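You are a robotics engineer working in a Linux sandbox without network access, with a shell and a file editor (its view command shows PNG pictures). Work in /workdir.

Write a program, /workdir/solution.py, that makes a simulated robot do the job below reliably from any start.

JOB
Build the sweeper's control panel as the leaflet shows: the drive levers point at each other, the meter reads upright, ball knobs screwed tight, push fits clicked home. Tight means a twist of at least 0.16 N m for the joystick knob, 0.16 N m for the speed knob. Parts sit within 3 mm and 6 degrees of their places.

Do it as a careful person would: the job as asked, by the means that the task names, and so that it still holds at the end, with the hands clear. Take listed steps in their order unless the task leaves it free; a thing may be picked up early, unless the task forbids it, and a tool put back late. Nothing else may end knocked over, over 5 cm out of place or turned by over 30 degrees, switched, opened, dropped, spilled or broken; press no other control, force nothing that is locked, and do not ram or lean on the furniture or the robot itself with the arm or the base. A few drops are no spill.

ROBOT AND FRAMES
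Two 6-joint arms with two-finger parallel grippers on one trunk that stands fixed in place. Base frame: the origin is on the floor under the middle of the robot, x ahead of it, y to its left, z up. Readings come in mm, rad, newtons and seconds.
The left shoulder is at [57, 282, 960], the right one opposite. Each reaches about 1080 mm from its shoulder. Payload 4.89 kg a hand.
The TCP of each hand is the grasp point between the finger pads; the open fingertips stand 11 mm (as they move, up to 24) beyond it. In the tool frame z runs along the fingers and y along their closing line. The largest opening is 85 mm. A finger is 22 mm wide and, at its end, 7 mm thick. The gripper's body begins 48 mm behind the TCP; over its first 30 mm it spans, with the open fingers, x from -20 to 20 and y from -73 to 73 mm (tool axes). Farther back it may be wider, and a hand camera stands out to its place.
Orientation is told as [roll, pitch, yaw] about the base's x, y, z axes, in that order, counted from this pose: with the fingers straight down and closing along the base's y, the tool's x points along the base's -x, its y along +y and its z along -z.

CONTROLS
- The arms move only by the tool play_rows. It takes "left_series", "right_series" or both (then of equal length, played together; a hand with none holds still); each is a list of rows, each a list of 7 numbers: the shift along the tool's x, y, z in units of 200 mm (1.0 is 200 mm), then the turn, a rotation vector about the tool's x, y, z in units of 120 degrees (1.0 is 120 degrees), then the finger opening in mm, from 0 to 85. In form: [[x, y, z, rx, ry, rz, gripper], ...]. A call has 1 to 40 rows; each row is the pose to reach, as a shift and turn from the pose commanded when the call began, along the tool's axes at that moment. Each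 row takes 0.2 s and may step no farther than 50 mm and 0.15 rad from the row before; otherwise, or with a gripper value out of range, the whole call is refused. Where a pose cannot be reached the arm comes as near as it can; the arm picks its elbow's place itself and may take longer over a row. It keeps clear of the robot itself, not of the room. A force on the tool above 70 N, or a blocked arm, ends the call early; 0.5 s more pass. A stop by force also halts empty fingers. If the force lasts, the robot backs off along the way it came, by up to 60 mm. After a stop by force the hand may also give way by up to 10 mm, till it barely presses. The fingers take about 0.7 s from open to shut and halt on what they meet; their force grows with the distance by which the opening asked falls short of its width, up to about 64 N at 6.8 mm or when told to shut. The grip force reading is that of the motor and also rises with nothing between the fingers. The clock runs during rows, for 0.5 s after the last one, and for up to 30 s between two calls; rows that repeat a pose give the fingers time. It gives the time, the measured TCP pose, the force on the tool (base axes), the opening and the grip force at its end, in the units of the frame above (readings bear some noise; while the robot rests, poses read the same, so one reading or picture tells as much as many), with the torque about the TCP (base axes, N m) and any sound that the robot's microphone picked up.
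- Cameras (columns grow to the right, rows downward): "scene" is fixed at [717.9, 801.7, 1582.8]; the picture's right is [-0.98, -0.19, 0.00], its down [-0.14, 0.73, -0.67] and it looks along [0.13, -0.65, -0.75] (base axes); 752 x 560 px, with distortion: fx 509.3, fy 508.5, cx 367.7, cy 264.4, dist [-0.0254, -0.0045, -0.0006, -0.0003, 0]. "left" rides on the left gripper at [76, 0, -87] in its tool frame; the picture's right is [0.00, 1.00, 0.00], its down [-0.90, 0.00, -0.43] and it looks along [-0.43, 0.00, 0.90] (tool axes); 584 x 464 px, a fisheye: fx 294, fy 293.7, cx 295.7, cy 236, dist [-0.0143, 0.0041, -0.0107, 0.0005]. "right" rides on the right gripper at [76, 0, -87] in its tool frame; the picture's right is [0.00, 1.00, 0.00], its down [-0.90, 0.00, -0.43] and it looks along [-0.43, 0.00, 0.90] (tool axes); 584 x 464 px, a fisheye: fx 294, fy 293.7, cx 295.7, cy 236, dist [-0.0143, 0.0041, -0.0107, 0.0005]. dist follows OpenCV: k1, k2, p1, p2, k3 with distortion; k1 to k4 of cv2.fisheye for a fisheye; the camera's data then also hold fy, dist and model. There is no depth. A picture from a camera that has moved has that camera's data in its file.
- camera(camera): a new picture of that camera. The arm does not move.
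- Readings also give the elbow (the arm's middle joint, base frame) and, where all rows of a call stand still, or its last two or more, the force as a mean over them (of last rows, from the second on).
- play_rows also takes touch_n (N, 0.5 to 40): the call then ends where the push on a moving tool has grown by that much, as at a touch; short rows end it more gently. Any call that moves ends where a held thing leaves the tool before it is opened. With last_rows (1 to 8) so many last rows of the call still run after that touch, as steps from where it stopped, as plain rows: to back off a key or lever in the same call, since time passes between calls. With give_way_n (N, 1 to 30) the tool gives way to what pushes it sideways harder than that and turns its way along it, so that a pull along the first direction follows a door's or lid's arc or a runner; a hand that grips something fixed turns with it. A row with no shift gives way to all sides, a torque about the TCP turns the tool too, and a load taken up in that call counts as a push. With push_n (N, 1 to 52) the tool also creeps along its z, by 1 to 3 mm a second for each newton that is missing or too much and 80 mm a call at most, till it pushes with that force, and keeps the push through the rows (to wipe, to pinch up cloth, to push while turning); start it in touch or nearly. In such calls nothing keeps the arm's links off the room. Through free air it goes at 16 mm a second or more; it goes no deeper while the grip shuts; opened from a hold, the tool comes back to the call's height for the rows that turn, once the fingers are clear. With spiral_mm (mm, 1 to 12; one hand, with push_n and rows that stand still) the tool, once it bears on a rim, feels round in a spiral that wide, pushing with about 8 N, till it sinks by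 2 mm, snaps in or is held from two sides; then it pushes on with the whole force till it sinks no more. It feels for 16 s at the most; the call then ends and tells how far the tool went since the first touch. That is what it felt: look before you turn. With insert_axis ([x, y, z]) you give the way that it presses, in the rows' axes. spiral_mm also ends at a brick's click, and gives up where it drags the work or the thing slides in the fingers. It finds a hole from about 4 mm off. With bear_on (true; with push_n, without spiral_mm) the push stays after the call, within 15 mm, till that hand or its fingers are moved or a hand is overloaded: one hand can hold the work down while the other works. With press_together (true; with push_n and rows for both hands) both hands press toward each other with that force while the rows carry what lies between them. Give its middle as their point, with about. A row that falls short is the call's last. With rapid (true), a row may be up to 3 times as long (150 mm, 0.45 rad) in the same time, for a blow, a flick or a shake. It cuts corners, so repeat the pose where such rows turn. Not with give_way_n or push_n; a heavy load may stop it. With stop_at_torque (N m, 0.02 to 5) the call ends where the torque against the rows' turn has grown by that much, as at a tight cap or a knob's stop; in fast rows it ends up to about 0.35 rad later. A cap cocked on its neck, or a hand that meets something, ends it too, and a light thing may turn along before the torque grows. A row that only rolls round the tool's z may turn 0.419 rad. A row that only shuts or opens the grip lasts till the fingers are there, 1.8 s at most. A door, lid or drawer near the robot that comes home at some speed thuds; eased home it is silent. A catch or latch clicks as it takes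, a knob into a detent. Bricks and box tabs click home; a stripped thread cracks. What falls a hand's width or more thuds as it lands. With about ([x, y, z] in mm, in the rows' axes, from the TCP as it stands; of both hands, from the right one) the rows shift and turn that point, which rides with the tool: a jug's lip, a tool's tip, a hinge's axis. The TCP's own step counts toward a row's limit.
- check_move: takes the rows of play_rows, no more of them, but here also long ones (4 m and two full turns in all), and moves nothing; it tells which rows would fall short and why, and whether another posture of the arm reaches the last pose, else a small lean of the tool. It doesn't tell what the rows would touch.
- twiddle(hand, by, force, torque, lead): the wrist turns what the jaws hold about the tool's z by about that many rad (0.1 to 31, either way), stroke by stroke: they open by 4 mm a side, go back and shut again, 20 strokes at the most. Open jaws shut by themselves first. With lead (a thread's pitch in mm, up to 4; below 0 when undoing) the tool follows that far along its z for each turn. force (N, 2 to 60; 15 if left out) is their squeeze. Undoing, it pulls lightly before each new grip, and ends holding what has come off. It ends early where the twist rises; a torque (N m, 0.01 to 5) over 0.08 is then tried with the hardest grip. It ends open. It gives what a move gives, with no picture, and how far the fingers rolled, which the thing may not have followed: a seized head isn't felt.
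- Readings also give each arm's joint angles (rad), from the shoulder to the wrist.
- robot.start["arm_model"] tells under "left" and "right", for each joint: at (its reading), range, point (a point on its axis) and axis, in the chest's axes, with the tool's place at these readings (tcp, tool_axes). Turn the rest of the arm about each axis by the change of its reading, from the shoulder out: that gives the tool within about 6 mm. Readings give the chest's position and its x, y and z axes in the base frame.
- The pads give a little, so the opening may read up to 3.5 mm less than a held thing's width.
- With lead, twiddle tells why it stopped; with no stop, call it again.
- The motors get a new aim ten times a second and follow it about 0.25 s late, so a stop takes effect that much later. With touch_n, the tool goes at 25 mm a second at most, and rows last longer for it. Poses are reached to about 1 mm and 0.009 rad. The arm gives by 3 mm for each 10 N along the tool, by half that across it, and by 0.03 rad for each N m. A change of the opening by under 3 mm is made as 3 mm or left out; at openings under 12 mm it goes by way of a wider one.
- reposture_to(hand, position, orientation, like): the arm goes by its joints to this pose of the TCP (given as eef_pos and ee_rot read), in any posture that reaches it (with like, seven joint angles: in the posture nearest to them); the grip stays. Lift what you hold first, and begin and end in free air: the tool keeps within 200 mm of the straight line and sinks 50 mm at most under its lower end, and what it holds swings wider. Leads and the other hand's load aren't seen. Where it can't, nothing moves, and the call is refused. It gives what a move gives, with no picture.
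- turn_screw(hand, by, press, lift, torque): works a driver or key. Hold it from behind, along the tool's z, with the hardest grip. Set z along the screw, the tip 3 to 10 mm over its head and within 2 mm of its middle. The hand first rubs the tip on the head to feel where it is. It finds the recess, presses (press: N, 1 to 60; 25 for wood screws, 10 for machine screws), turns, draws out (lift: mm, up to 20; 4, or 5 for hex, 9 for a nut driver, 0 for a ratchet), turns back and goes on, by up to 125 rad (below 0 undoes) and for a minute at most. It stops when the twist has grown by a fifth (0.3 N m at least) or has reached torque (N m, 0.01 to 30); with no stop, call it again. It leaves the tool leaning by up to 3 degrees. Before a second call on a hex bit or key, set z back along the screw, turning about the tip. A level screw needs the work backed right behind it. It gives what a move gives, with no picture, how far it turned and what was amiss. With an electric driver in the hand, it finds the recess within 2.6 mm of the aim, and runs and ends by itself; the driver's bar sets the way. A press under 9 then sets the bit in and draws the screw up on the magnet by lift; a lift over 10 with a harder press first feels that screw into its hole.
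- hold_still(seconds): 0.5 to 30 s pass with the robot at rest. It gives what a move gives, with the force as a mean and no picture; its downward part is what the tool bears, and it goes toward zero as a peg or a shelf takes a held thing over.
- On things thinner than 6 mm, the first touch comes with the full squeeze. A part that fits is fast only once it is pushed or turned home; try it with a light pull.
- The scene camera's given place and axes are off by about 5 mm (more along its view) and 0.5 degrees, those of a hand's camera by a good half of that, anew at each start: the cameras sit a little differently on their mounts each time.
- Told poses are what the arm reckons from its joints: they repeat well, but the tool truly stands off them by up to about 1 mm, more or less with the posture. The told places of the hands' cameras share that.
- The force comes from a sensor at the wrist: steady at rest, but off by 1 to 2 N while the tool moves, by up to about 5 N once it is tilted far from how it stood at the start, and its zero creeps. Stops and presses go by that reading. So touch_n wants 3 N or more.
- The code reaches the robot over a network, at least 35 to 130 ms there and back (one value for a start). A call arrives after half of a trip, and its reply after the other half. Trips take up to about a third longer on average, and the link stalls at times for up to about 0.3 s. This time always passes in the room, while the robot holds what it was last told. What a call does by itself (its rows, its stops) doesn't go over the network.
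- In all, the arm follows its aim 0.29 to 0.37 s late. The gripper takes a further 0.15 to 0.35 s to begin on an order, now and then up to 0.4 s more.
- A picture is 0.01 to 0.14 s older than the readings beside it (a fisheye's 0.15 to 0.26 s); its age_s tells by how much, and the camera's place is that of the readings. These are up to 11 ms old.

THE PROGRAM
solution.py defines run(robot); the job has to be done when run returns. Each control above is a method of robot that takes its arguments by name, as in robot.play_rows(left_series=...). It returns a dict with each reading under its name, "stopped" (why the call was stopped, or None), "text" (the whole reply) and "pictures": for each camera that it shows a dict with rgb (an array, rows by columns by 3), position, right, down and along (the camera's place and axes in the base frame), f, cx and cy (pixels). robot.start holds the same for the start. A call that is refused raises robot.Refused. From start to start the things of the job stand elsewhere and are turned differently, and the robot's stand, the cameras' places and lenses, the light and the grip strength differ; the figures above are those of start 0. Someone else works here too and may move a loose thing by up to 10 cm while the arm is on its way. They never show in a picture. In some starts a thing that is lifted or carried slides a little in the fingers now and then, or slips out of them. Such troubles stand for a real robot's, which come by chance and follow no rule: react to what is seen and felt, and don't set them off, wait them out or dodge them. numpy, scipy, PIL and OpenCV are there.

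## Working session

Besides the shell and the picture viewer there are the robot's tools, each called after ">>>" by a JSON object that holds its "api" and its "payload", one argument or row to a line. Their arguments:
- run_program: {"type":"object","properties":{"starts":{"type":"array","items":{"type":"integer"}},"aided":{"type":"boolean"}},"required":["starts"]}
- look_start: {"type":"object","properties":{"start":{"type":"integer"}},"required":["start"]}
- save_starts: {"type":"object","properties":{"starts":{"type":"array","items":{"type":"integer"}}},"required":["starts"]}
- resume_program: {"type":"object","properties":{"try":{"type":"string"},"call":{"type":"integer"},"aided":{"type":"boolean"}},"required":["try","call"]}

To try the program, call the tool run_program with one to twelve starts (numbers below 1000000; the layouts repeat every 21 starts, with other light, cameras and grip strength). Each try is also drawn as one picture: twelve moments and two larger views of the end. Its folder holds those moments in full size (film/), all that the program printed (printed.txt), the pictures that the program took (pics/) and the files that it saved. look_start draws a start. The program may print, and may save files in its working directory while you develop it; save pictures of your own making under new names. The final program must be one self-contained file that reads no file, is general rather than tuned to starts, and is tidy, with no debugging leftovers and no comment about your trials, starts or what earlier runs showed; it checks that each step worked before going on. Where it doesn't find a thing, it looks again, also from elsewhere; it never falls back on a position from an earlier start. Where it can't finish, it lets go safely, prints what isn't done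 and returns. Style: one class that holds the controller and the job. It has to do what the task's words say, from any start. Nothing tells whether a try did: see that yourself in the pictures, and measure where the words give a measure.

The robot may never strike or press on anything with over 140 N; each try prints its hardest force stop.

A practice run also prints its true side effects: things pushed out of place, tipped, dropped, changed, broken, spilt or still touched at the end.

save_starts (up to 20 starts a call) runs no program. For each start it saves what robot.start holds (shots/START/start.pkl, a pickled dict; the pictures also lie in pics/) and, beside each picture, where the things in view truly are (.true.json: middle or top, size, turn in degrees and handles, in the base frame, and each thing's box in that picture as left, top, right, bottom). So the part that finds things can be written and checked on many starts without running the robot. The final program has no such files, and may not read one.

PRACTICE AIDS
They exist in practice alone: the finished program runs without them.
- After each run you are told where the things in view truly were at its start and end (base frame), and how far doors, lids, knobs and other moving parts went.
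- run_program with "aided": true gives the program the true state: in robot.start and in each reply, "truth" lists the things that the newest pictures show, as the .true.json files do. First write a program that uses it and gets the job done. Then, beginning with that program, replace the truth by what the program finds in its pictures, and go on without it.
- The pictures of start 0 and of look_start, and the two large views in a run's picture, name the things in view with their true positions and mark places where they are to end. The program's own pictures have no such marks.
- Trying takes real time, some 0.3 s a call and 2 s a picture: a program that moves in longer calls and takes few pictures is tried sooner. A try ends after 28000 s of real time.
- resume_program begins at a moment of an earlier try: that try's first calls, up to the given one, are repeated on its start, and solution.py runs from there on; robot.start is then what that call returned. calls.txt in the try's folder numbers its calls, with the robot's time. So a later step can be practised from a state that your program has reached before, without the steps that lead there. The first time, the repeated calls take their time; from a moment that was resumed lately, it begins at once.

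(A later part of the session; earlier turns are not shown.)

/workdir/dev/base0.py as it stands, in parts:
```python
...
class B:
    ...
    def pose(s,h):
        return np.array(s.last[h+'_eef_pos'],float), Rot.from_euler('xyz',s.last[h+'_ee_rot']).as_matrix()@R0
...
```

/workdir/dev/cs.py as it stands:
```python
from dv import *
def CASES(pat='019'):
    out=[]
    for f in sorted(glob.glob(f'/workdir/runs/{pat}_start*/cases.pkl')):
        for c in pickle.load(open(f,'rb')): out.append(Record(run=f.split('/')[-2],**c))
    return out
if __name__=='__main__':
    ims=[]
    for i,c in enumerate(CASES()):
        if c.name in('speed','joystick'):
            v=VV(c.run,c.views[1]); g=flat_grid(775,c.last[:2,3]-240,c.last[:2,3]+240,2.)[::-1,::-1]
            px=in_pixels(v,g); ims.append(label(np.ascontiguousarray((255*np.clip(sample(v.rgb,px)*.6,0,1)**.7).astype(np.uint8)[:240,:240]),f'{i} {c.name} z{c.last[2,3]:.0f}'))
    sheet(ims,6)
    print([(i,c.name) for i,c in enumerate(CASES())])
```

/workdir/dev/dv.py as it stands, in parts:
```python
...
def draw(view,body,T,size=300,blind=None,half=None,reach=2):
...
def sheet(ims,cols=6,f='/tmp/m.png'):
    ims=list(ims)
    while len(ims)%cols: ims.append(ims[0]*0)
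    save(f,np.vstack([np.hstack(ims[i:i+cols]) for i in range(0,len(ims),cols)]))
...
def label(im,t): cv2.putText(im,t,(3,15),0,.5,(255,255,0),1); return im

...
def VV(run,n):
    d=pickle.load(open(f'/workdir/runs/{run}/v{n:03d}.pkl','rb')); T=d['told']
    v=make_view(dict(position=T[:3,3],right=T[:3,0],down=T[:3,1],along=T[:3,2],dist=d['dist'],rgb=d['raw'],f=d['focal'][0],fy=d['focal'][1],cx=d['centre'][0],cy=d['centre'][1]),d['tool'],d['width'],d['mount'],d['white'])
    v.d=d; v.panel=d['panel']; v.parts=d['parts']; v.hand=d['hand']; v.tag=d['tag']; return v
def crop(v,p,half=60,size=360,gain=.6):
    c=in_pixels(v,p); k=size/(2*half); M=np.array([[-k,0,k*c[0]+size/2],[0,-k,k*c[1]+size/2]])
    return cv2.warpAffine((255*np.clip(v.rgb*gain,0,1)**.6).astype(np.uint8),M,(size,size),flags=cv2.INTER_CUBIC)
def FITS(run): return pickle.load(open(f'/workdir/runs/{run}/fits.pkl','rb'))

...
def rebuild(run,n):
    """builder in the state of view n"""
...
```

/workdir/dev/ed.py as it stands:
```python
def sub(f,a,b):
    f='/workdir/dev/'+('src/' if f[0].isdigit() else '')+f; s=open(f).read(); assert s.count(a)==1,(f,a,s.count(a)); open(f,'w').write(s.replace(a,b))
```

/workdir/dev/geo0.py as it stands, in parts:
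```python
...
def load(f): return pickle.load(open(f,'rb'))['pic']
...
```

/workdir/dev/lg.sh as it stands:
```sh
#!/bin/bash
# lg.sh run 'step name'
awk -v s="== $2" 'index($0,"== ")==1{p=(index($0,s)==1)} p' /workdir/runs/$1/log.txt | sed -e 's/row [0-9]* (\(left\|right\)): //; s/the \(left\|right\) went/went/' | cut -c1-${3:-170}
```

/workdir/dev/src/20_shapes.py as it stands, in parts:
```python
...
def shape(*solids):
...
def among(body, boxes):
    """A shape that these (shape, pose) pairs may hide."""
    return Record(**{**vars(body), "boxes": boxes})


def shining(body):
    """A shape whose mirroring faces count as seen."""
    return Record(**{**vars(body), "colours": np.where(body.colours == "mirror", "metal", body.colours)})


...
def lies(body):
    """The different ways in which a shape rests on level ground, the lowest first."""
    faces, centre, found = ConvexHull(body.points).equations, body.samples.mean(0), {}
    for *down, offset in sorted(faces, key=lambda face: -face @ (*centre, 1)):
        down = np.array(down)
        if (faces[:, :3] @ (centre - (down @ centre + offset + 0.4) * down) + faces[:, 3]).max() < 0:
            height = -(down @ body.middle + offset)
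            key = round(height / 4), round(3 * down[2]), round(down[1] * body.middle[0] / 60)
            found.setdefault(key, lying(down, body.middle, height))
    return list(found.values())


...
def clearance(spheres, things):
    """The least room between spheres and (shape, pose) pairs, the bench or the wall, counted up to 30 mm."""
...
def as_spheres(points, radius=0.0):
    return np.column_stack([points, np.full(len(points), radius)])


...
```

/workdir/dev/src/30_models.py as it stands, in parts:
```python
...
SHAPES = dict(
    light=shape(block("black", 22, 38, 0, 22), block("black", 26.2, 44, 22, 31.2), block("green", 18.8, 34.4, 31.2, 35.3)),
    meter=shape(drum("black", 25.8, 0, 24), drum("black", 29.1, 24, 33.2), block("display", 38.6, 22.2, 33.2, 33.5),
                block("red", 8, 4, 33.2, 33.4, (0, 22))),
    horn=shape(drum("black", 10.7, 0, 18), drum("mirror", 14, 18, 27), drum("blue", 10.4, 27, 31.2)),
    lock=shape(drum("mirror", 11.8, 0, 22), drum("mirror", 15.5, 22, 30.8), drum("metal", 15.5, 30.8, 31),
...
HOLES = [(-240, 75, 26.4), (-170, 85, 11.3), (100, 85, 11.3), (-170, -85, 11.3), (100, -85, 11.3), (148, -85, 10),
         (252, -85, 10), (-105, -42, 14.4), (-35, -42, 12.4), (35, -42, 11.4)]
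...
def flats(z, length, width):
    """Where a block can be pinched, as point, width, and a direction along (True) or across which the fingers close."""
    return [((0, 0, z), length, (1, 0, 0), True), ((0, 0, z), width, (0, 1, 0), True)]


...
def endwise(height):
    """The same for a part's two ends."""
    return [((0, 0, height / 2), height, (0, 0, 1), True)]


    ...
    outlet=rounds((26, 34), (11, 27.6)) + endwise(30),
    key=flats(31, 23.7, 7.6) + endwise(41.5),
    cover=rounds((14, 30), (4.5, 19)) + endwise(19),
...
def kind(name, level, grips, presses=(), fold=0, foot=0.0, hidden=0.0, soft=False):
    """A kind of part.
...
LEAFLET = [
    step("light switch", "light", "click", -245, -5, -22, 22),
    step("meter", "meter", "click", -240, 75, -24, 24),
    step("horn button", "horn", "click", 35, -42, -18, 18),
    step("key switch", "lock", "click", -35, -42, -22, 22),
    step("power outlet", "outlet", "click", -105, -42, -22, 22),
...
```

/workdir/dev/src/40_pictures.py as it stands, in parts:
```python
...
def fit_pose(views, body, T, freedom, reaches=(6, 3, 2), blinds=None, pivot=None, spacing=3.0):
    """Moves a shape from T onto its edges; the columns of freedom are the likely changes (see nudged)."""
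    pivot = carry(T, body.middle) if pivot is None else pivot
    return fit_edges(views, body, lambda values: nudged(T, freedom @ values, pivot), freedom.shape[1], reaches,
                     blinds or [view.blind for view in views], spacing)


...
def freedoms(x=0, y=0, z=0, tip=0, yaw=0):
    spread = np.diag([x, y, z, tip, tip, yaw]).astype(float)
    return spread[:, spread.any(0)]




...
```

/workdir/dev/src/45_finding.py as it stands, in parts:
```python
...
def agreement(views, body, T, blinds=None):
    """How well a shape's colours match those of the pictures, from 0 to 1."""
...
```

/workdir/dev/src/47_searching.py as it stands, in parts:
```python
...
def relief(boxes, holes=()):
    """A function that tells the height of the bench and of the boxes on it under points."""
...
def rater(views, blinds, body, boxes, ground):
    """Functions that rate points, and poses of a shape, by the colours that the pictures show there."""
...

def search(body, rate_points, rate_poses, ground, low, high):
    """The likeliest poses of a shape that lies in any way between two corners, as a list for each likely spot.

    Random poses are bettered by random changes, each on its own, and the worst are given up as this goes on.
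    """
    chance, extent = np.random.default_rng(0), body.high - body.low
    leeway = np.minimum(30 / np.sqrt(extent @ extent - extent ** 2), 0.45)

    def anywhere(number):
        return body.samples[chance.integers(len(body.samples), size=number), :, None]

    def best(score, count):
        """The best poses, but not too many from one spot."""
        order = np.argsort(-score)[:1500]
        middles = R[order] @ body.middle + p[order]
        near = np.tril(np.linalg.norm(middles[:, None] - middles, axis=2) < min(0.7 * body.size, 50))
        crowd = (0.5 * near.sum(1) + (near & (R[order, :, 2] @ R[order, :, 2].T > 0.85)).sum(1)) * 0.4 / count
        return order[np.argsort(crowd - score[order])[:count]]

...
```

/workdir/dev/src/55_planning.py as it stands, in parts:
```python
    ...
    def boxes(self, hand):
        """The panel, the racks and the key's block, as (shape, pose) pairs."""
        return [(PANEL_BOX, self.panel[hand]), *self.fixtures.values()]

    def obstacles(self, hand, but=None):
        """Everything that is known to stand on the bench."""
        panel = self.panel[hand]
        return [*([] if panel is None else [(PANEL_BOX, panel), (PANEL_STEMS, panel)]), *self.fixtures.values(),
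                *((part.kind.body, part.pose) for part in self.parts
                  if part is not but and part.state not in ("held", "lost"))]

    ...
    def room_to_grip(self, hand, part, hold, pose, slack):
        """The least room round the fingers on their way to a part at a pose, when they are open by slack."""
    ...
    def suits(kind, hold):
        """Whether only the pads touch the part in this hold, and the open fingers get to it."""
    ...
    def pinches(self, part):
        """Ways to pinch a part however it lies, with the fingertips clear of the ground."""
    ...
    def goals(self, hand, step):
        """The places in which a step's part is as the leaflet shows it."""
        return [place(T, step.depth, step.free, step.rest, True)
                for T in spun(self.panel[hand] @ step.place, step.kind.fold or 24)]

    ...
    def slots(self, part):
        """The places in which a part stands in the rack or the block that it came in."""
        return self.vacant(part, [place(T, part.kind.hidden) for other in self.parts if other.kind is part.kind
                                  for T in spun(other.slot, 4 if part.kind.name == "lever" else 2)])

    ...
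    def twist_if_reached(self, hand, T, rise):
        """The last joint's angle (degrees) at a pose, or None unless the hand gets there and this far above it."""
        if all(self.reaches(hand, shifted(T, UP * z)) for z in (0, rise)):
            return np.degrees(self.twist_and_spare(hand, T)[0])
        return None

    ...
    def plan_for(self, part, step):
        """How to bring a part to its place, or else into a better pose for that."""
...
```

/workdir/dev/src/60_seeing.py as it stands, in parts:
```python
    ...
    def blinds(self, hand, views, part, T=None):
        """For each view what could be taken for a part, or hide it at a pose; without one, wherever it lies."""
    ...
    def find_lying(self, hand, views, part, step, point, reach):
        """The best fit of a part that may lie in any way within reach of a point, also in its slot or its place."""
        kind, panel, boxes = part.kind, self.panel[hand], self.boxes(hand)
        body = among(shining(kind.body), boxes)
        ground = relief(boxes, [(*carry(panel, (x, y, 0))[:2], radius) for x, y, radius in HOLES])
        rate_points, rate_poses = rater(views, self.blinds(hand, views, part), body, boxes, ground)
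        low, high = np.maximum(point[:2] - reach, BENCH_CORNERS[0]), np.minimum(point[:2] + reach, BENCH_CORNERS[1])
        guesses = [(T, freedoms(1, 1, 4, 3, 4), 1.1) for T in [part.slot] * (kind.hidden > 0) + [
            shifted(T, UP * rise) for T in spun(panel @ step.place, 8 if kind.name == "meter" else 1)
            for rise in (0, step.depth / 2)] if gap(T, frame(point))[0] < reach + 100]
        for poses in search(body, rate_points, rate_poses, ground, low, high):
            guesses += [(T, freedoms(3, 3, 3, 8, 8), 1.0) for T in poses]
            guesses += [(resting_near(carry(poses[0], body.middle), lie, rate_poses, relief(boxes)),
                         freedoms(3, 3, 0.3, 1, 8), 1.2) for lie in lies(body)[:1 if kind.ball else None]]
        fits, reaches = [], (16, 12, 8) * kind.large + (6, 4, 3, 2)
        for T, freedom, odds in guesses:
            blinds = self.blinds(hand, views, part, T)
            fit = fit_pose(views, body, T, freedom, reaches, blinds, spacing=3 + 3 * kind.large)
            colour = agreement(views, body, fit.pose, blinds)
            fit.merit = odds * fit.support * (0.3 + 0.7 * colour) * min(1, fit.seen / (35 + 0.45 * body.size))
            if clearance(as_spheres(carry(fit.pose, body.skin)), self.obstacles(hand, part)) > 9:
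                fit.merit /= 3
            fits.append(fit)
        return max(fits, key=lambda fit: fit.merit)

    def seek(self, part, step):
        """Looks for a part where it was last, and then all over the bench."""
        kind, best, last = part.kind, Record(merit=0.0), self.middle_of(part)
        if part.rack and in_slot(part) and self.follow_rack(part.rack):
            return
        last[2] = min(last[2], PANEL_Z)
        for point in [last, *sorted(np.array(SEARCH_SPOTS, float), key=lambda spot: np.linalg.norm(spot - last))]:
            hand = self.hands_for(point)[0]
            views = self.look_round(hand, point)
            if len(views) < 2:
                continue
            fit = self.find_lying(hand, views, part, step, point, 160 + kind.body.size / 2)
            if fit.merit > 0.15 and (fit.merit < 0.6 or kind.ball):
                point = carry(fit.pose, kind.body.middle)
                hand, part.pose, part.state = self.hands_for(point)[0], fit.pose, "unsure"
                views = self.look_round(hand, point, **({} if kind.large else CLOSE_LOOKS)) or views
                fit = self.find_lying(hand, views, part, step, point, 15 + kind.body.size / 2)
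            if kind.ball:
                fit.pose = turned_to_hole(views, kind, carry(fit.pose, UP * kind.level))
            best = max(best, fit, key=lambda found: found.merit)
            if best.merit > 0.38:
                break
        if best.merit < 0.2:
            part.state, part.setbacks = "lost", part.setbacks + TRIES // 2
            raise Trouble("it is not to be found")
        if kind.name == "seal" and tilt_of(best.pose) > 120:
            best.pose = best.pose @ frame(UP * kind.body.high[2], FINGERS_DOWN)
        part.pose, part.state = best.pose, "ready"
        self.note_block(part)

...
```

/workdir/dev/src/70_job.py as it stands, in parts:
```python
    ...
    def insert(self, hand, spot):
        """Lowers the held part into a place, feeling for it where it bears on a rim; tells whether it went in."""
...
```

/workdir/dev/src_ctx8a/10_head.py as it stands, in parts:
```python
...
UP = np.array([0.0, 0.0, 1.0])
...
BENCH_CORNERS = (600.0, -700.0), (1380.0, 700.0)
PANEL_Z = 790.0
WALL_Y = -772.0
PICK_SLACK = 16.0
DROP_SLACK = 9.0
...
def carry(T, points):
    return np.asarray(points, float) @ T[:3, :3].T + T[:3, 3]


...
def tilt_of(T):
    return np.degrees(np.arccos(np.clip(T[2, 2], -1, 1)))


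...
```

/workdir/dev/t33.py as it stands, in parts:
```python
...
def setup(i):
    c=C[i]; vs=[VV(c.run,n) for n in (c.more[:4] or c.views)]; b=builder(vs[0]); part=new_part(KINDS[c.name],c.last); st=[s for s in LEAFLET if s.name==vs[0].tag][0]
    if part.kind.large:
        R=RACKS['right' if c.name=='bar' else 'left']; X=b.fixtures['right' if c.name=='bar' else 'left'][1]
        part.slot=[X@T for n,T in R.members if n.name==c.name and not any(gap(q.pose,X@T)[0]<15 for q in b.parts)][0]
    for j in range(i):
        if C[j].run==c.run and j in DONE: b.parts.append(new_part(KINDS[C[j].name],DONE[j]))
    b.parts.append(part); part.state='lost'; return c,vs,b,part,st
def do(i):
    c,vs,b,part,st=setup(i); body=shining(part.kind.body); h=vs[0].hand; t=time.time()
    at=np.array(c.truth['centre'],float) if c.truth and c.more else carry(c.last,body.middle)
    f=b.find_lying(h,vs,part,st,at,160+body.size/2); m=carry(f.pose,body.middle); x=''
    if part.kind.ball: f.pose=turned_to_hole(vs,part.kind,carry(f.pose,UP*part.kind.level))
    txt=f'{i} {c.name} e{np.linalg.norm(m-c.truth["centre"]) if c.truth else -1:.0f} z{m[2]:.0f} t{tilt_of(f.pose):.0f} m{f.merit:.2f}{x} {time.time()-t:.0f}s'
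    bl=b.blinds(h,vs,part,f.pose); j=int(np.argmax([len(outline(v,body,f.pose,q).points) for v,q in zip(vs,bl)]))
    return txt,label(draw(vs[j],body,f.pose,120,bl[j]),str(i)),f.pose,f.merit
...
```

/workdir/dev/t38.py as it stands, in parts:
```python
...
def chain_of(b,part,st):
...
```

View /tmp/m1.png

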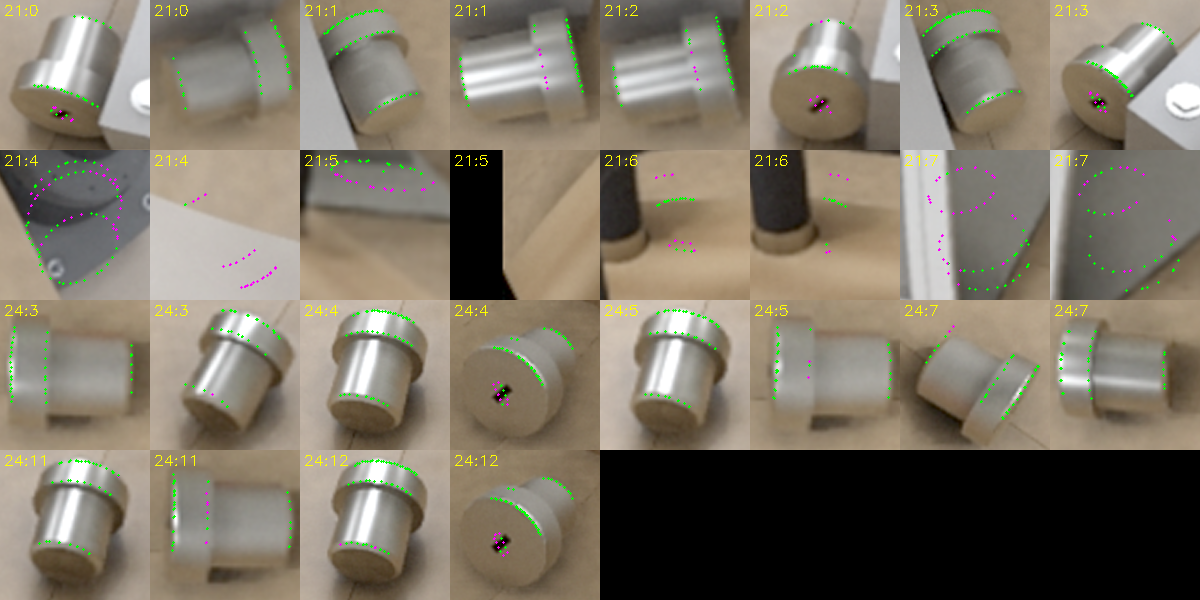

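```bash
cd /workdir/dev; export OMP_NUM_THREADS=1 OPENBLAS_NUM_THREADS=1; cat > /tmp/e3.py <<'E'
import sys; sys.path.insert(0,'/workdir/dev')
from ed import sub
sub('20_shapes.py','''    faces, centre, found = ConvexHull(body.points).equations, body.samples.mean(0), {}
''','''    faces, found = ConvexHull(body.points).equations, {}
    centres = np.average([piece.points.mean(0) for piece in body.solids], axis=0,
                         weights=[ConvexHull(piece.points).volume for piece in body.solids]) + [1.5 * UP, -1.5 * UP]
''')
sub('20_shapes.py','''key=lambda face: -face @ (*centre, 1)):''','''key=lambda face: -face @ (*centres.mean(0), 1)):''')
sub('20_shapes.py','''        if (faces[:, :3] @ (centre - (down @ centre + offset + 0.4) * down) + faces[:, 3]).max() < 0:
''','''        feet = centres - np.outer(centres @ down + offset + 0.4, down)
        if (feet @ faces[:, :3].T + faces[:, 3]).max(1).min() < 0:
''')
sub('60_seeing.py','(fit.merit < 0.6 or kind.ball)','(fit.merit < 0.6 or not kind.large)')
E
python /tmp/e3.py; python - <<'E'
from dv import *
for k,b in SHAPES.items(): print(k,[(round(tilt_of(T)),round(carry(T,b.middle)[2])) for T in lies(b)][:9])
E
cp done.pkl done_old.pkl; time python t33.py
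```

```text
light [(85, 13), (180, 18), (0, 18), (132, 19), (82, 21), (90, 22)]
meter [(180, 17), (0, 17), (82, 28)]
horn [(80, 13), (90, 14), (180, 16), (0, 16), (131, 18)]
lock [(180, 16), (80, 14), (0, 16)]
outlet [(180, 15), (81, 16), (0, 15)]
key [(90, 4), (90, 12), (180, 21), (135, 22), (0, 21)]
cover [(180, 10), (0, 10), (59, 13), (90, 15)]
boot [(0, 19), (120, 18), (126, 18), (180, 19)]
seal [(180, 5), (0, 5), (90, 21), (90, 29)]
speed [(180, 14), (145, 14), (121, 14), (109, 14), (97, 15), (0, 14), (73, 15), (50, 15)]
joystick [(180, 16), (143, 16), (118, 16), (94, 17), (0, 16), (69, 17), (56, 17)]
brake [(89, 8), (180, 17), (66, 18), (0, 17)]
broom [(180, 12), (0, 12), (68, 14), (90, 16)]
lever [(90, 13), (90, 13), (158, 59), (42, 26)]
rest [(90, 10), (0, 55)]
bar [(90, 11), (0, 65)]
0 horn e3 z803 t80 m0.67 12s | 1 lock e1 z799 t45 m0.58 9s | 2 seal e2 z755 t0 m1.03 9s | 3 speed e-1 z810 t0 m0.24 10s | 4 lever e4 z803 t92 m0.79 15s | 5 lever e3 z813 t43 m0.64 13s | 6 bar e12 z792 t94 m0.41 14s | 7 horn e1 z790 t1 m0.54 15s | 8 lock e1 z766 t180 m0.65 10s | 9 outlet e1 z766 t82 m0.70 11s | 10 speed e-1 z764 t0 m0.91 9s | 11 joystick e2 z767 t150 m0.76 11s | 12 lever e3 z784 t90 m0.76 13s | 13 horn e1 z763 t79 m0.79 14s | 14 lock e1 z766 t1 m0.81 11s | 15 seal e1 z755 t0 m0.95 12s | 16 seal e2 z796 t180 m1.05 10s | 17 speed e-1 z762 t0 m0.77 9s | 18 brake e-1 z799 t89 m0.88 10s | 19 bar e2 z787 t90 m0.87 14s | 20 horn e2 z806 t0 m0.60 14s | 21 lock e1 z764 t80 m0.63 13s | 22 outlet e1 z798 t39 m0.69 14s | 23 seal e1 z756 t0 m0.98 11s | 24 speed e-1 z764 t0 m0.89 10s | 25 joystick e-1 z766 t150 m0.84 9s | 26 broom e-1 z764 t68 m0.90 10s | 27 lever e3 z781 t89 m0.75 16s | 28 bar e3 z785 t116 m0.80 13s | 29 light e2 z768 t1 m0.65 12s | 30 lock e224 z801 t69 m0.33 11s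 | 31 cover e4 z803 t59 m0.55 10s | 32 seal e2 z755 t180 m0.97 10s | 33 speed e-1 z803 t0 m0.72 11s | 34 joystick e-1 z766 t150 m0.89 9s | 35 brake e-1 z809 t61 m0.74 9s | 36 bar e2 z778 t79 m0.84 13s | 37 bar e3 z774 t104 m0.83 14s | 38 horn e1 z766 t0 m0.42 15s | 39 lock e1 z764 t81 m0.61 14s | 40 seal e1 z796 t0 m0.99 11s | 41 speed e-1 z762 t0 m0.86 12s | 42 joystick e-1 z766 t156 m1.08 10s | 43 bar e104 z811 t119 m0.50 14s | 44 light e2 z763 t85 m0.55 15s | 45 lock e2 z799 t45 m0.73 12s | 46 seal e-1 z755 t180 m0.90 13s | 47 speed e-1 z803 t0 m0.71 12s | 48 joystick e-1 z765 t0 m0.81 11s | 49 lever e2 z791 t69 m0.70 15s
real	5m7.757s
user	8m41.012s
sys	1m11.217s
```

```bash
cd /workdir/dev; export OMP_NUM_THREADS=1 OPENBLAS_NUM_THREADS=1; cat > t45.py <<'E'
from t33 import *
ims=[]
for i in map(int,sys.argv[1:]):
    c,vs,b,part,st=setup(i); body=shining(part.kind.body); print(i,c.run,c.views,c.more,c.truth and c.truth['centre'],carry(c.last,body.middle))
    for v in vs[:3]:
        if i in DONE and part.kind.large: ims.append(label(draw(v,body,DONE[i],300,b.blinds(v.hand,[v],part,DONE[i])[0],half=170),str(i)))
        else: ims.append(label(crop(v,np.array(c.truth['centre'],float),50,300),str(i)))
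sheet(ims,3)
E
python t45.py 30 43 6
```

```text
30 019_start41 [21, 22, 23] [] [747.0, 4.0, 799.0] [753.8    8.36 817.95]
43 019_start44 [43, 44, 45] [] [1050.0, -242.0, 787.0] [1021.34 -192.13  927.04]
6 019_start37 [53, 54, 55] [56, 57, 58] [1060.0, -199.0, 787.0] [ 987.24 -154.93  860.15]
```

View /tmp/m.png

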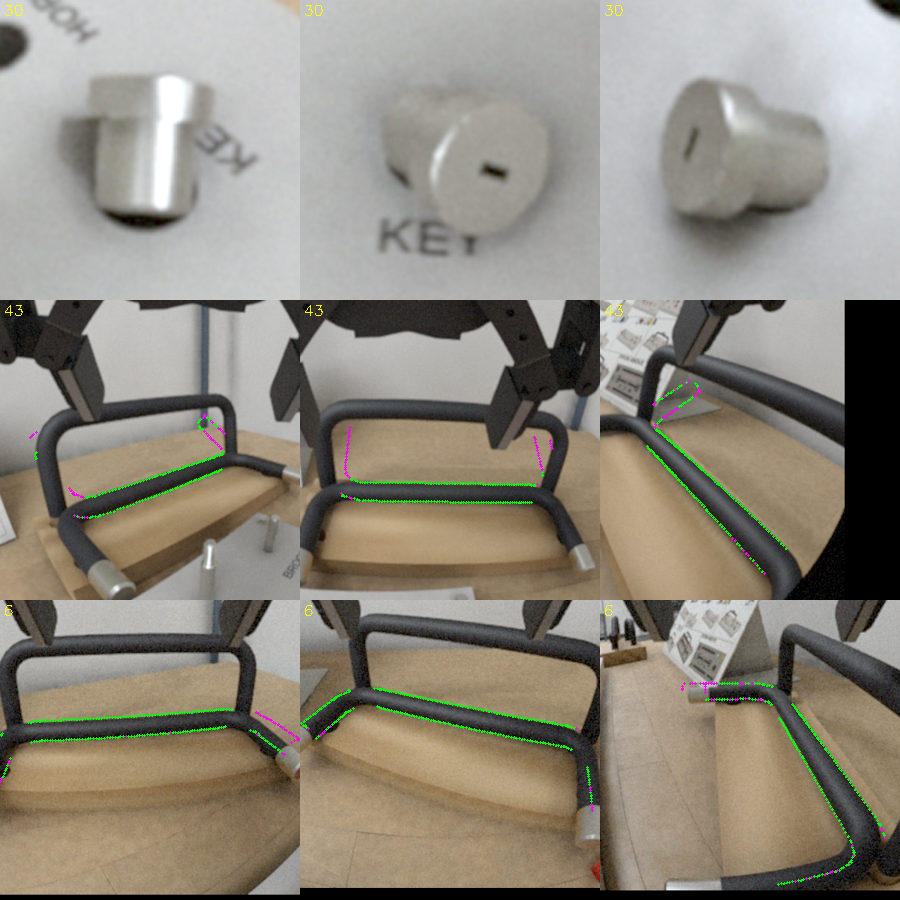

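```bash
cd /workdir/dev; export OMP_NUM_THREADS=1 OPENBLAS_NUM_THREADS=1; cat > t46.py <<'E'
from t33 import *
import dv
for i in map(int,sys.argv[1:]):
    c,vs,b,part,st=setup(i); h=vs[0].hand; boxes=b.boxes(h); body=among(shining(part.kind.body),boxes); panel=b.panel[h]
    ground = relief(boxes, [(*carry(panel, (x, y, 0))[:2], radius) for x, y, radius in HOLES])
    rp,rP=rater(vs,b.blinds(h,vs,part),body,boxes,ground); at=carry(c.last,body.middle); tr=np.array(c.truth['centre'],float)
    for p,r in ((at,160+body.size/2),(tr,15+body.size/2),(tr,12)):
        print(i,'reach',r)
        for poses in search(body,rp,rP,ground,p[:2]-r,p[:2]+r):
            o=[]
            for T in poses:
                bl=b.blinds(h,vs,part,T); f=fit_pose(vs,body,T,freedoms(3,3,3,8,8),(16, 12, 8) * part.kind.large + (6, 4, 3, 2),bl,spacing=3+3*part.kind.large)
                o.append(f'{carry(T,body.middle).round()} t{tilt_of(T):.0f} r{rP(T[None,:3,:3],T[None,:3,3])[0]:.3f} s{f.support:.2f} n{f.seen} a{agreement(vs,body,f.pose,bl):.2f}')
            print('  ',' | '.join(o))
E
python t46.py 30 43
```

```text
30 reach 175.58903798489843
   [744.   6. 799.] t47 r0.293 s0.31 n201 a0.73 | [743.   6. 795.] t103 r0.283 s0.25 n100 a0.62 | [744.   5. 796.] t55 r0.278 s0.29 n68 a0.76 | [748.   6. 805.] t133 r0.262 s0.27 n169 a0.98
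   [610. -16. 768.] t70 r0.105 s0.18 n35 a0.59
   [877. 184. 804.] t71 r0.103 s0.51 n39 a0.63
30 reach 30.58903798489844
   [745.   4. 800.] t47 r0.296 s0.35 n206 a0.75 | [743.   6. 795.] t103 r0.283 s0.24 n102 a0.62 | [745.   6. 797.] t54 r0.277 s0.26 n164 a0.77 | [745.   5. 806.] t49 r0.268 s0.34 n146 a0.68
30 reach 12
   [743.   6. 795.] t103 r0.283 s0.24 n100 a0.62 | [746.   5. 796.] t55 r0.278 s0.26 n70 a0.75 | [748.  -1. 795.] t104 r0.270 s0.23 n105 a0.56 | [744.   6. 796.] t103 r0.271 s0.20 n101 a0.64
43 reach 305.540818776357
   [1041. -246.  789.] t88 r0.247 s0.83 n192 a0.94 | [1041. -252.  789.] t89 r0.226 s0.84 n195 a0.97
   [1149. -249.  811.] t112 r0.189 s0.57 n180 a0.78 | [1151. -250.  808.] t109 r0.187 s0.58 n179 a0.80
   [1150. -298.  774.] t73 r0.121 s0.42 n180 a0.27
43 reach 160.54081877635699
   [1043. -246.  789.] t89 r0.232 s0.85 n190 a0.94
   [1151. -252.  811.] t113 r0.192 s0.57 n177 a0.75 | [1150. -249.  811.] t112 r0.189 s0.56 n180 a0.78 | [1142. -256.  826.] t129 r0.189 s0.61 n159 a0.84
   [1074. -186.  835.] t146 r0.136 s0.35 n333 a0.65
43 reach 12
   [1044. -244.  788.] t89 r0.251 s0.85 n191 a0.94 | [1041. -247.  790.] t89 r0.225 s0.84 n193 a0.97 | [1062. -252.  832.] t139 r0.169 s0.47 n229 a0.71 | [1057. -250.  831.] t137 r0.163 s0.45 n247 a0.69
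   [1059. -252.  837.] t141 r0.167 s0.42 n268 a0.73 | [1055. -230.  865.] t158 r0.117 s0.27 n342 a0.67 | [1040. -246.  846.] t135 r0.114 s0.27 n264 a0.73
   [1039. -234.  904.] t119 r0.065 s0.17 n280 a0.43 | [1058. -246.  888.] t158 r0.086 s0.19 n355 a0.61 | [1048. -231.  899.] t144 r0.057 s0.20 n284 a0.54 | [1056. -244.  946.] t67 r0.017 s0.15 n247 a0.39
```

```bash
cd /workdir/dev; export OMP_NUM_THREADS=1 OPENBLAS_NUM_THREADS=1; cat > t47.py <<'E'
from t33 import *
import dv
orig=dv.clearance; fp=dv.fit_pose; last={}
def f2(*a,**k):
    last['f']=fp(*a,**k); last['b']=a[1]; return last['f']
def c2(s,t):
    r=orig(s,t); f=last['f']; print(carry(f.pose,last['b'].middle).round(),round(tilt_of(f.pose)),f'm{f.merit:.2f} s{f.support:.2f} n{f.seen} gap{r:.0f}'); return r
dv.clearance=c2; dv.fit_pose=f2
for i in map(int,sys.argv[1:]): do(i)
E
python t47.py 43
```

```text
[1038. -244.  818.] 2 m0.05 s0.11 n353 gap-16
[940.  68. 827.] 2 m0.02 s0.06 n128 gap-17
[940.  67. 843.] 1 m0.04 s0.09 n144 gap-14
[1048. -242.  786.] 90 m0.80 s0.83 n192 gap-7
[1048. -242.  786.] 90 m0.83 s0.84 n195 gap-7
[1042. -245.  792.] 92 m0.50 s0.50 n351 gap-2
[1048. -245.  847.] 0 m0.07 s0.12 n279 gap-0
[1150. -252.  810.] 117 m0.48 s0.57 n180 gap-8
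[1151. -253.  809.] 116 m0.50 s0.58 n179 gap-8
[1152. -255.  761.] 90 m0.00 s0.00 n167 gap0
[1152. -251.  814.] 1 m0.11 s0.24 n121 gap-2
[1151. -298.  774.] 75 m0.20 s0.42 n180 gap-5
[1155. -304.  761.] 90 m0.00 s0.00 n199 gap-0
[1148. -297.  815.] 1 m0.06 s0.15 n103 gap-1
```

```bash
cd /workdir/dev; export OMP_NUM_THREADS=1 OPENBLAS_NUM_THREADS=1; cat > t48.py <<'E'
from t33 import *
import dv,t44
oc,fp,ra=dv.clearance,dv.fit_pose,dv.rater; S={}
def f2(*a,**k):
    f=fp(*a,**k); T=f.pose; f.r=S['rate'](T[None,:3,:3],T[None,:3,3])[0]/len(a[0]); f.mid=carry(T,a[1].middle); f.slot=a[3].shape[1]==6 and a[3][0,0]==1; S['f'].append(f); return f
def r2(*a):
    r=ra(*a); S['rate']=r[1]; return r
dv.fit_pose=f2; dv.rater=r2
def one(a):
    S['f']=[]
    txt=do(a)[0] if isinstance(a,int) else t44.do(a)[0]
    return a,txt,[(f.mid,tilt_of(f.pose),f.merit,f.r,f.slot) for f in S['f']]
if __name__=='__main__':
    cv2.setNumThreads(1)
    A=[0,1,3,6,7,8,17,20,22,28,29,30,31,33,35,36,38,43,44,47,49]+[('021_start21',i) for i in (4,5,6,7,8,9)]
    L=[f for f in FITS('021_start23') if f[0]=='lying']; A+=[('021_start23',i) for i in range(len(L)-60,len(L),8)]
    with mp.Pool(2) as P: R=P.map(one,A,1)
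    pickle.dump(R,open('/tmp/t48.pkl','wb'))
    for a,txt,F in R:
        F=sorted(F,key=lambda f:-f[2]); o=[F[0]]
        for f in F:
            if all(np.linalg.norm(f[0]-g[0])>40 for g in o) and len(o)<2: o.append(f)
        print(' '.join(txt.split()[:3 if isinstance(a,int) else 2]),' | '.join(f'{f[0].round().astype(int).tolist()} m{f[2]:.2f} r{f[3]:.3f}{"S"*f[4]}' for f in o))
E
time python t48.py
```

```text
Traceback (most recent call last):
  File "/workdir/dev/t48.py", line 23, in <module>
    print(' '.join(txt.split()[:3 if isinstance(a,int) else 2]),' | '.join(f'{f[0].round().astype(int).tolist()} m{f[2]:.2f} r{f[3]:.3f}{"S"*f[4]}' for f in o))
                                                                ~~~~~~~~~~^^^^^^^^^^^^^^^^^^^^^^^^^^^^^^^^^^^^^^^^^^^^^^^^^^^^^^^^^^^^^^^^^^^^^^^^^^^^^^^^^^^^^
  File "/workdir/dev/t48.py", line 23, in <genexpr>
    print(' '.join(txt.split()[:3 if isinstance(a,int) else 2]),' | '.join(f'{f[0].round().astype(int).tolist()} m{f[2]:.2f} r{f[3]:.3f}{"S"*f[4]}' for f in o))
                                                                                                                                         ~~~^~~~~
TypeError: can't multiply sequence by non-int of type 'numpy.bool'

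real	3m48.697s
user	6m58.530s
sys	0m29.526s
```

```bash
cd /workdir/dev; python - <<'E'
import pickle,numpy as np
for a,txt,F in pickle.load(open('/tmp/t48.pkl','rb')):
    F=sorted(F,key=lambda f:-f[2]); o=[F[0]]
    for f in F:
        if all(np.linalg.norm(f[0]-g[0])>40 for g in o) and len(o)<2: o.append(f)
    print(' '.join(txt.split()[:3 if isinstance(a,int) else 2]),' | '.join(f'{f[0].round().astype(int).tolist()} m{f[2]:.2f} r{f[3]:.3f}{"S"*int(f[4])}' for f in o))
E
```

```text
0 horn e3 [744, -74, 803] m0.67 r0.083 | [749, -31, 794] m0.05 r-0.029S
1 lock e1 [748, 34, 799] m0.56 r0.113
3 speed e-1 [677, -282, 809] m0.28 r0.044 | [872, -164, 848] m0.02 r-0.123S
6 bar e3 [1057, -197, 787] m0.79 r0.080 | [1036, -244, 819] m0.25 r0.047
7 horn e1 [771, -29, 790] m0.54 r0.015S | [601, 58, 768] m0.22 r0.030
8 lock e1 [640, -348, 766] m0.65 r0.064 | [602, -179, 769] m0.26 r0.039
17 speed e-1 [820, -416, 762] m0.77 r0.113
20 horn e2 [744, -184, 806] m0.60 r0.076 | [598, -177, 768] m0.26 r0.038
22 outlet e1 [798, 131, 798] m0.69 r0.043 | [619, 15, 773] m0.23 r0.010
28 bar e111 [913, -101, 835] m0.28 r0.029 | [944, -221, 793] m0.26 r0.061
29 light e2 [751, 301, 768] m0.65 r0.061 | [600, 115, 773] m0.18 r0.009
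30 lock e224 [879, 185, 801] m0.33 r0.032 | [748, 2, 802] m0.30 r0.069
31 cover e4 [867, -4, 803] m0.54 r0.146 | [757, 77, 804] m0.05 r-0.141S
33 speed e-1 [872, -232, 803] m0.68 r0.051 | [866, -200, 840] m0.08 r-0.121S
35 brake e-1 [754, 121, 808] m0.74 r0.126 | [718, 220, 842] m0.03 r-0.088S
36 bar e2 [1013, -101, 778] m0.84 r0.097 | [1120, -99, 799] m0.42 r0.066
38 horn e1 [706, -442, 766] m0.42 r0.056 | [589, -519, 764] m0.13 r0.046
43 bar e3 [1048, -242, 786] m0.83 r0.065 | [1151, -253, 809] m0.50 r0.047
44 light e2 [721, 413, 763] m0.55 r0.059 | [869, 596, 817] m0.25 r0.023
47 speed e-1 [912, -240, 803] m0.70 r0.030 | [907, -135, 851] m0.07 r-0.164S
49 lever e2 [848, 273, 791] m0.70 r0.106 | [600, 136, 832] m0.18 r0.055
21:4 lock [600, 130, 774] m0.22 r0.049 | [593, -100, 766] m0.14 r0.005
21:5 lock [1112, -118, 798] m0.34 r0.014 | [1045, -103, 798] m0.31 r-0.001
21:6 lock [1089, -77, 799] m0.15 r-0.007 | [1124, -101, 796] m0.03 r-0.001
21:7 lock [1106, 82, 766] m0.31 r0.040 | [1064, 93, 766] m0.24 r0.061
21:8 lock [1100, 95, 774] m0.37 r0.118
21:9 lock [1087, 168, 764] m0.26 r0.098 | [1069, 98, 764] m0.25 r0.115
23:9 boot [805, -497, 769] m1.06 r0.193
23:17 boot [601, -323, 779] m0.14 r0.044 | [602, -123, 784] m0.09 r0.036
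23:25 boot [719, -78, 772] m0.04 r-0.071 | [800, -1, 808] m0.04 r-0.024
23:33 boot [1079, 475, 808] m0.02 r-0.003 | [1044, 512, 821] m0.02 r-0.002
23:41 boot [937, 327, 768] m0.10 r-0.055 | [977, 335, 765] m0.06 r-0.029
23:49 boot [1030, 436, 808] m0.04 r-0.005 | [997, 519, 825] m0.01 r-0.010
23:57 rest [1203, 513, 759] m1.03 r0.097 | [1159, 503, 802] m0.26 r0.040
23:65 bar [1366, -151, 760] m0.42 r0.107 | [1285, -193, 794] m0.41 r0.102
```

```bash
cd /workdir/dev; export OMP_NUM_THREADS=1 OPENBLAS_NUM_THREADS=1; cat > /tmp/e4.py <<'E'
import sys; sys.path.insert(0,'/workdir/dev')
from ed import sub
sub('47_searching.py','def search(body, rate_points, rate_poses, ground, low, high):','def search(body, rate_points, rate_poses, ground, low, high, seed):')
sub('47_searching.py','chance, extent = np.random.default_rng(0), body.high - body.low','chance, extent = np.random.default_rng(seed), body.high - body.low')
sub('60_seeing.py','''        for poses in search(body, rate_points, rate_poses, ground, low, high):
''','''        for poses in (poses for seed in range(3 if kind.large else 1)
                      for poses in search(body, rate_points, rate_poses, ground, low, high, seed)):
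''')
sub('60_seeing.py','''            if clearance(as_spheres(carry(fit.pose, body.skin)), self.obstacles(hand, part)) > 9:
                fit.merit /= 3
''','''            afloat = clearance(as_spheres(carry(fit.pose, body.skin)), self.obstacles(hand, part)) > 9
            if afloat or not (kind.large or NEAR_X[0] < carry(fit.pose, body.middle)[0] < NEAR_X[1]):
                fit.merit /= 2
''')
sub('10_head.py','PANEL_Z = 790.0','NEAR_X = 605.0, 1060.0\nPANEL_Z = 790.0')
sub('60_seeing.py','if best.merit > 0.38:','if best.merit > (0.55 if kind.large else 0.38):')
E
python /tmp/e4.py; cat > t49.py <<'E'
# plan chains for recorded seeks: run:index
from t38 import *
import t44
def one(a):
    run,i=a; f0=[f for f in FITS(run) if f[0]=='lying'][i]; _,name,ns,T,(point,reach,sn,slot)=f0
    b=rebuild(run,ns[0]); vs=[VV(run,n) for n in ns]; st=[s for s in LEAFLET if s.name==sn][0]
    part=min([p for p in b.parts if p.kind.name==name and p.state!='fitted'],key=lambda p:np.linalg.norm(p.pose[:2,3]-point[:2])); part.slot=slot; part.state='lost'
    if name=='lock': T=b.find_lying(vs[0].hand,vs,part,st,point,reach).pose
    part.pose=T; part.state='ready'
    return f'{run}:{i} {name} {carry(T,part.kind.body.middle).round()} t{tilt_of(T):.0f}'+chain_of(b,part,st)
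if __name__=='__main__':
    cv2.setNumThreads(1); A=[]
    for a in sys.argv[1:]:
        r,ii=a.split(':'); A+=[(r.replace('_','_start'),int(i)) for i in ii.split(',')]
    with mp.Pool(2) as P: print('\n'.join(P.map(one,A,1)))
E
python - <<'E'
from dv import *
for r in ('021_start21','021_start23','021_start24'):
    o=[];last=None
    for i,f in enumerate([f for f in FITS(r) if f[0]=='lying']):
        if f[4][2]!=last: o.append((i,f[4][2])); last=f[4][2]
    print(r,o)
E
```

```text
021_start21 [(0, 'key switch'), (42, 'power outlet'), (56, 'ignition key'), (67, 'outlet cover'), (83, 'right seal'), (84, 'speed knob'), (86, 'joystick knob'), (90, 'right drive lever'), (94, 'left drive lever'), (101, 'hand rest')]
021_start23 [(0, 'ignition key'), (9, 'joystick boot'), (51, 'hand rest'), (60, 'back grab bar')]
021_start24 [(0, 'meter'), (3, 'key switch'), (13, 'joystick boot'), (14, 'right seal'), (15, 'back grab bar'), (18, 'front grab bar'), (25, 'left seal')]
```

```bash
cd /workdir/dev; export OMP_NUM_THREADS=1 OPENBLAS_NUM_THREADS=1; time python t49.py 021_21:1,43,90,102 021_23:0,2 021_24:15,16,17,18,25; cp done_old.pkl /tmp/; time python t38.py
```

```text
021_start21:1 lock [ 711. -266.  764.] t80 lay*(r 22>13 c16) stand*(r 40>50 c15) goal(r 0>0 c2)
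021_start21:43 outlet [ 712. -271.  765.] t97 lay*(r 10>17 c15) stand*(r 40>50 c12) goal(r 0>0 c1)
021_start21:90 lever [1003.  137.  790.] t123 lay*(l 16>44 c13)35s goal*(l 20>70 c15)
021_start21:102 rest [1030.  588.  804.] t127 lay*(l 18>18 c13)94s stand*(l 61>68 c29)84s goal(l 15>15 c8)
021_start23:0 key [ 627. -525.  763.] t120 lay*(r 30>0 c25) lay*(r 0>0 c22) lay*(r 0>0 c22) lay*(r 0>0 c22) LOOP
021_start23:2 key [ 679. -401.  754.] t90 lay*(r 0>0 c22) lay*(r 0>0 c21) lay*(r 0>0 c21) lay*(r 0>0 c21) LOOP
021_start24:15 bar [1022.   54.  811.] t135 lay*(l 22>22 c20)42s stand*(l 56>79 c30)110s goal(l 5>5 c7)
021_start24:16 bar [1021.   53.  812.] t136 lay*(l 40>40 c20)42s stand*(l 56>80 c28)80s goal(l 5>5 c7)
021_start24:17 bar [1071. -220.  821.] t7 stand*(r 55>62 c18)17s goal(r 10>10 c18)
021_start24:18 bar [1045.   55.  774.] t90 NONE 21s
021_start24:25 seal [607. 131. 755.] t0 stand*(l 0>0 c18) stand*(l 0>0 c16) stand*(l 0>0 c16) stand*(l 0>0 c16) LOOP
Still running in the background as job /tmp/bash_jobs.1000/2d8ef5cc5c91 (pid 8920).
real	5m23.508s
user	9m37.842s
sys	0m2.131s
```

```bash
cd /workdir/dev; ./lg.sh 021_start23 'ignition key' 210 | grep -v lying | head -30; sleep 200; cat /tmp/bash_jobs.1000/2d8ef5cc5c91/stdout | tail -n +12
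```

```text
== ignition key 136 267
 plan right part [661.9 -552.7 754 -98.4 1.3] tool [661 -552.5 797.8] z [0.2 -0.1 -10 ] w7.6 pt(0, 0, 31) -> GOAL [812.7 65.6 784 -88.6 0 ] depth 15 cost 7 cpu 0.1
 measure v27 d=[-1 -0.3 0 1.4 0.1 5.6] n47 s 0.86 a 0.97 
 TROUBLE advance Trouble('it slipped out of the fingers')
 seek 147
 found [645.2 -527.5 773.9 -96.9 119.5]
 plan right part [645.2 -527.5 773.9 -96.9 119.5] tool [613.4 -523.6 781.1] z [5 -0.7 -8.7] w23.7 pt(0, 0, 31) -> via [700.8 -400 753.8 -90 90 ] depth 0.0 cost 21 cpu 1.1
 measure v35 d=[0.3 -0.2 -0.4 -0 -0.2 0.1] n82 s 0.74 a 0.95 
 inhand v36 d=[-0.7 -1.2 -0.2 -0.8 0.1 -0.1] n58 s 0.83 w 23.9 tilt 1 views 1
 [174 371s] play touch=3.5 [0.3 -0.4 0.4 -0.1 0.1 -0 ] F [0.7 0.7 1.7] w 23.9 g 47.0 touch
 seek 176
 found [699.8 -401.1 753.9 89 90.1]
 plan right part [699.8 -401.1 753.9 89 90.1] tool [668.8 -400.6 775.9] z [0 0 -10] w23.7 pt(0, 0, 31) -> via [820.8 -320 753.8 90 90 ] depth 0.0 cost 22 cpu 0.1
 measure v40 d=[0.6 0 -0.1 0 -0.9 -0 ] n79 s 0.78 a 0.96 
 inhand v41 d=[0.7 0.6 -0.5 0.5 -0.1 0.1] n50 s 0.87 w 23.9 tilt 0 views 1
 [193 416s] play touch=3.5 [-0.1 0.8 -0.4 0.1 -0.1 0.2] F [0.5 0.5 1.7] w 23.9 g 39.2 touch
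 seek 195
 found [820.8 -320.5 753.9 89.3 89.9]
 plan right part [820.8 -320.5 753.9 89.3 89.9] tool [789.8 -320.2 776.9] z [0 0 -10] w23.7 pt(0, 0, 31) -> via [700.8 -360 753.8 90 90 ] depth 0.0 cost 21 cpu 0.2
 measure v45 d=[0.6 -0 -0.4 0 -1 0 ] n79 s 0.74 a 0.95 
 inhand v46 d=[0.4 0.3 0.4 0.1 -0.1 0.2] n50 s 0.83 w 23.9 tilt 0 views 1
 [212 463s] play touch=3.5 [0.3 0.2 -0.1 -0 0 -0 ] F [0.1 0.4 1.4] w 23.9 g 39.0 touch
 seek 214
 found [700.7 -360 753.9 89 90.2]
 plan right part [700.7 -360 753.9 89 90.2] tool [669.7 -359.6 775.9] z [0 0 -10] w23.7 pt(0, 0, 31) -> via [700.8 -360 753.8 90 90 ] depth 0.0 cost 22 cpu 0.1
 measure v50 d=[0.3 0 -0.3 0 -0.8 -0 ] n79 s 0.81 a 0.96 
 inhand v51 d=[0.5 0.4 -0.1 0.3 -0.1 -0.2] n50 s 0.83 w 23.9 tilt 0 views 1
 [230 506s] play touch=3.5 [0.8 0.3 -0.1 -0 -0.2 0.1] F [0.2 0.9 1.8] w 23.9 g 40.4 touch
 seek 232
 found [700.4 -359.8 754.1 89.3 89.9]
```

```bash
cd /workdir/dev; export OMP_NUM_THREADS=1 OPENBLAS_NUM_THREADS=1; cat > t50.py <<'E'
from dv import *
def load_case(run,i):
    f0=[f for f in FITS(run) if f[0]=='lying'][i]; _,name,ns,T,(point,reach,sn,slot)=f0
    b=rebuild(run,ns[0]); st=[s for s in LEAFLET if s.name==sn][0]
    part=min([p for p in b.parts if p.kind.name==name and p.state!='fitted'],key=lambda p:np.linalg.norm(p.pose[:2,3]-point[:2])); part.slot=slot
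    part.pose=T; part.state='ready'; return b,part,st
if __name__=='__main__':
    b,part,st=load_case('021_start23',2); h='right'
    for hold in b.pinches(part):
        T=part.pose@hold.pose
        if hold.width<30 and hold.pose[2,2]<-0.3:
            o=[]
            for g in b.goals(h,st)+b.slots(part):
                G=g.pose@hold.pose; o.append(f'{b.twist_if_reached(h,G,g.depth+12) is not None:d} {b.room_to_grip(h,part,hold,g.pose,DROP_SLACK):.1f}')
            print(round(180-tilt_of(T)),hold.width,f'c{hold.cost:.0f}',b.twist_if_reached(h,T,10) is not None,f'{b.room_to_grip(h,part,hold,part.pose,PICK_SLACK):.1f}',b.suits(part.kind,hold),o)
E
python t50.py; cat /tmp/bash_jobs.1000/2d8ef5cc5c91/stdout | tail -n +12
```

```text
(no output)
```

```bash
cd /workdir/dev; export OMP_NUM_THREADS=1 OPENBLAS_NUM_THREADS=1; cat /tmp/bash_jobs.1000/2d8ef5cc5c91/stdout | tail -n +12; python - <<'E'
from ed import sub
sub('30_models.py','key=flats(31, 23.7, 7.6) + endwise(41.5),','key=flats(31, 23.7, 7.6) + [((0, y, 29), 23.7, (1, 0, 0), True) for y in (-1.9, 1.9)] + endwise(41.5),')
E
python t50.py; cat > t51.py <<'E'
from t50 import *
import cProfile,pstats
b,part,st=load_case('021_start24',15)
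cProfile.run('p=b.plan_for(part,st)','/tmp/prof'); pstats.Stats('/tmp/prof').sort_stats('cumtime').print_stats(16)
print(len(b.pinches(part)))
E
python t51.py | cut -c1-130 | tail -24
```

```text
50 23.7 c27 True -0.1 True ['1 2.4', '0 2.4', '1 0.0', '1 4.0']
40 23.7 c24 True 4.8 True ['1 1.4', '0 1.4', '1 0.0', '1 0.0']
30 23.7 c20 True 4.9 True ['0 0.1', '0 0.2', '0 0.0', '0 0.0']
30 23.7 c32 True 6.6 True ['0 1.2', '0 1.2', '0 0.0', '0 0.0']
20 23.7 c15 True 4.7 True ['0 0.1', '0 0.1', '0 0.0', '0 0.0']
20 23.7 c27 True 6.4 True ['0 -0.3', '0 -0.3', '0 0.0', '0 0.0']
20 23.7 c15 True 4.7 True ['1 -4.5', '0 -44.5', '1 0.0', '0 0.0']
20 23.7 c27 True 6.4 True ['1 -6.5', '0 -42.8', '1 0.0', '0 0.0']
30 23.7 c20 True 4.9 True ['1 0.1', '0 -20.5', '1 0.0', '0 0.0']
30 23.7 c32 True 6.6 True ['1 1.2', '0 -21.4', '1 0.0', '0 0.0']
40 23.7 c24 True 4.8 True ['1 1.4', '0 1.4', '1 0.0', '1 0.0']
50 23.7 c27 True 4.5 True ['1 2.4', '0 2.4', '1 0.0', '1 4.0']

   Ordered by: cumulative time
   List reduced from 164 to 16 due to restriction <16>

   ncalls  tottime  percall  cumtime  percall filename:lineno(function)
        1    0.000    0.000   62.685   62.685 {built-in method builtins.exec}
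        1    0.003    0.003   62.685   62.685 <string>:1(<module>)
        1    0.001    0.001   62.682   62.682 <string>:1480(plan_for)
        4    0.446    0.111   60.067   15.017 <string>:1460(choose_hold)
    68153    0.225    0.000   33.520    0.000 <string>:1437(twist_if_reached)
    68438    0.070    0.000   31.891    0.000 {built-in method builtins.all}
   169957    4.875    0.000   31.773    0.000 <string>:1091(posture)
   144128    0.439    0.000   31.676    0.000 <string>:1439(<genexpr>)
    75975    1.169    0.000   30.237    0.000 <string>:1118(reaches)
     6076    0.332    0.000   18.288    0.003 <string>:1320(room_to_grip)
    22877    9.196    0.000   18.010    0.001 <string>:318(clearance)
    83760    0.884    0.000   16.191    0.000 <string>:1113(twist_and_spare)
      129    0.022    0.000    7.425    0.058 <string>:1414(lays)


8924
```

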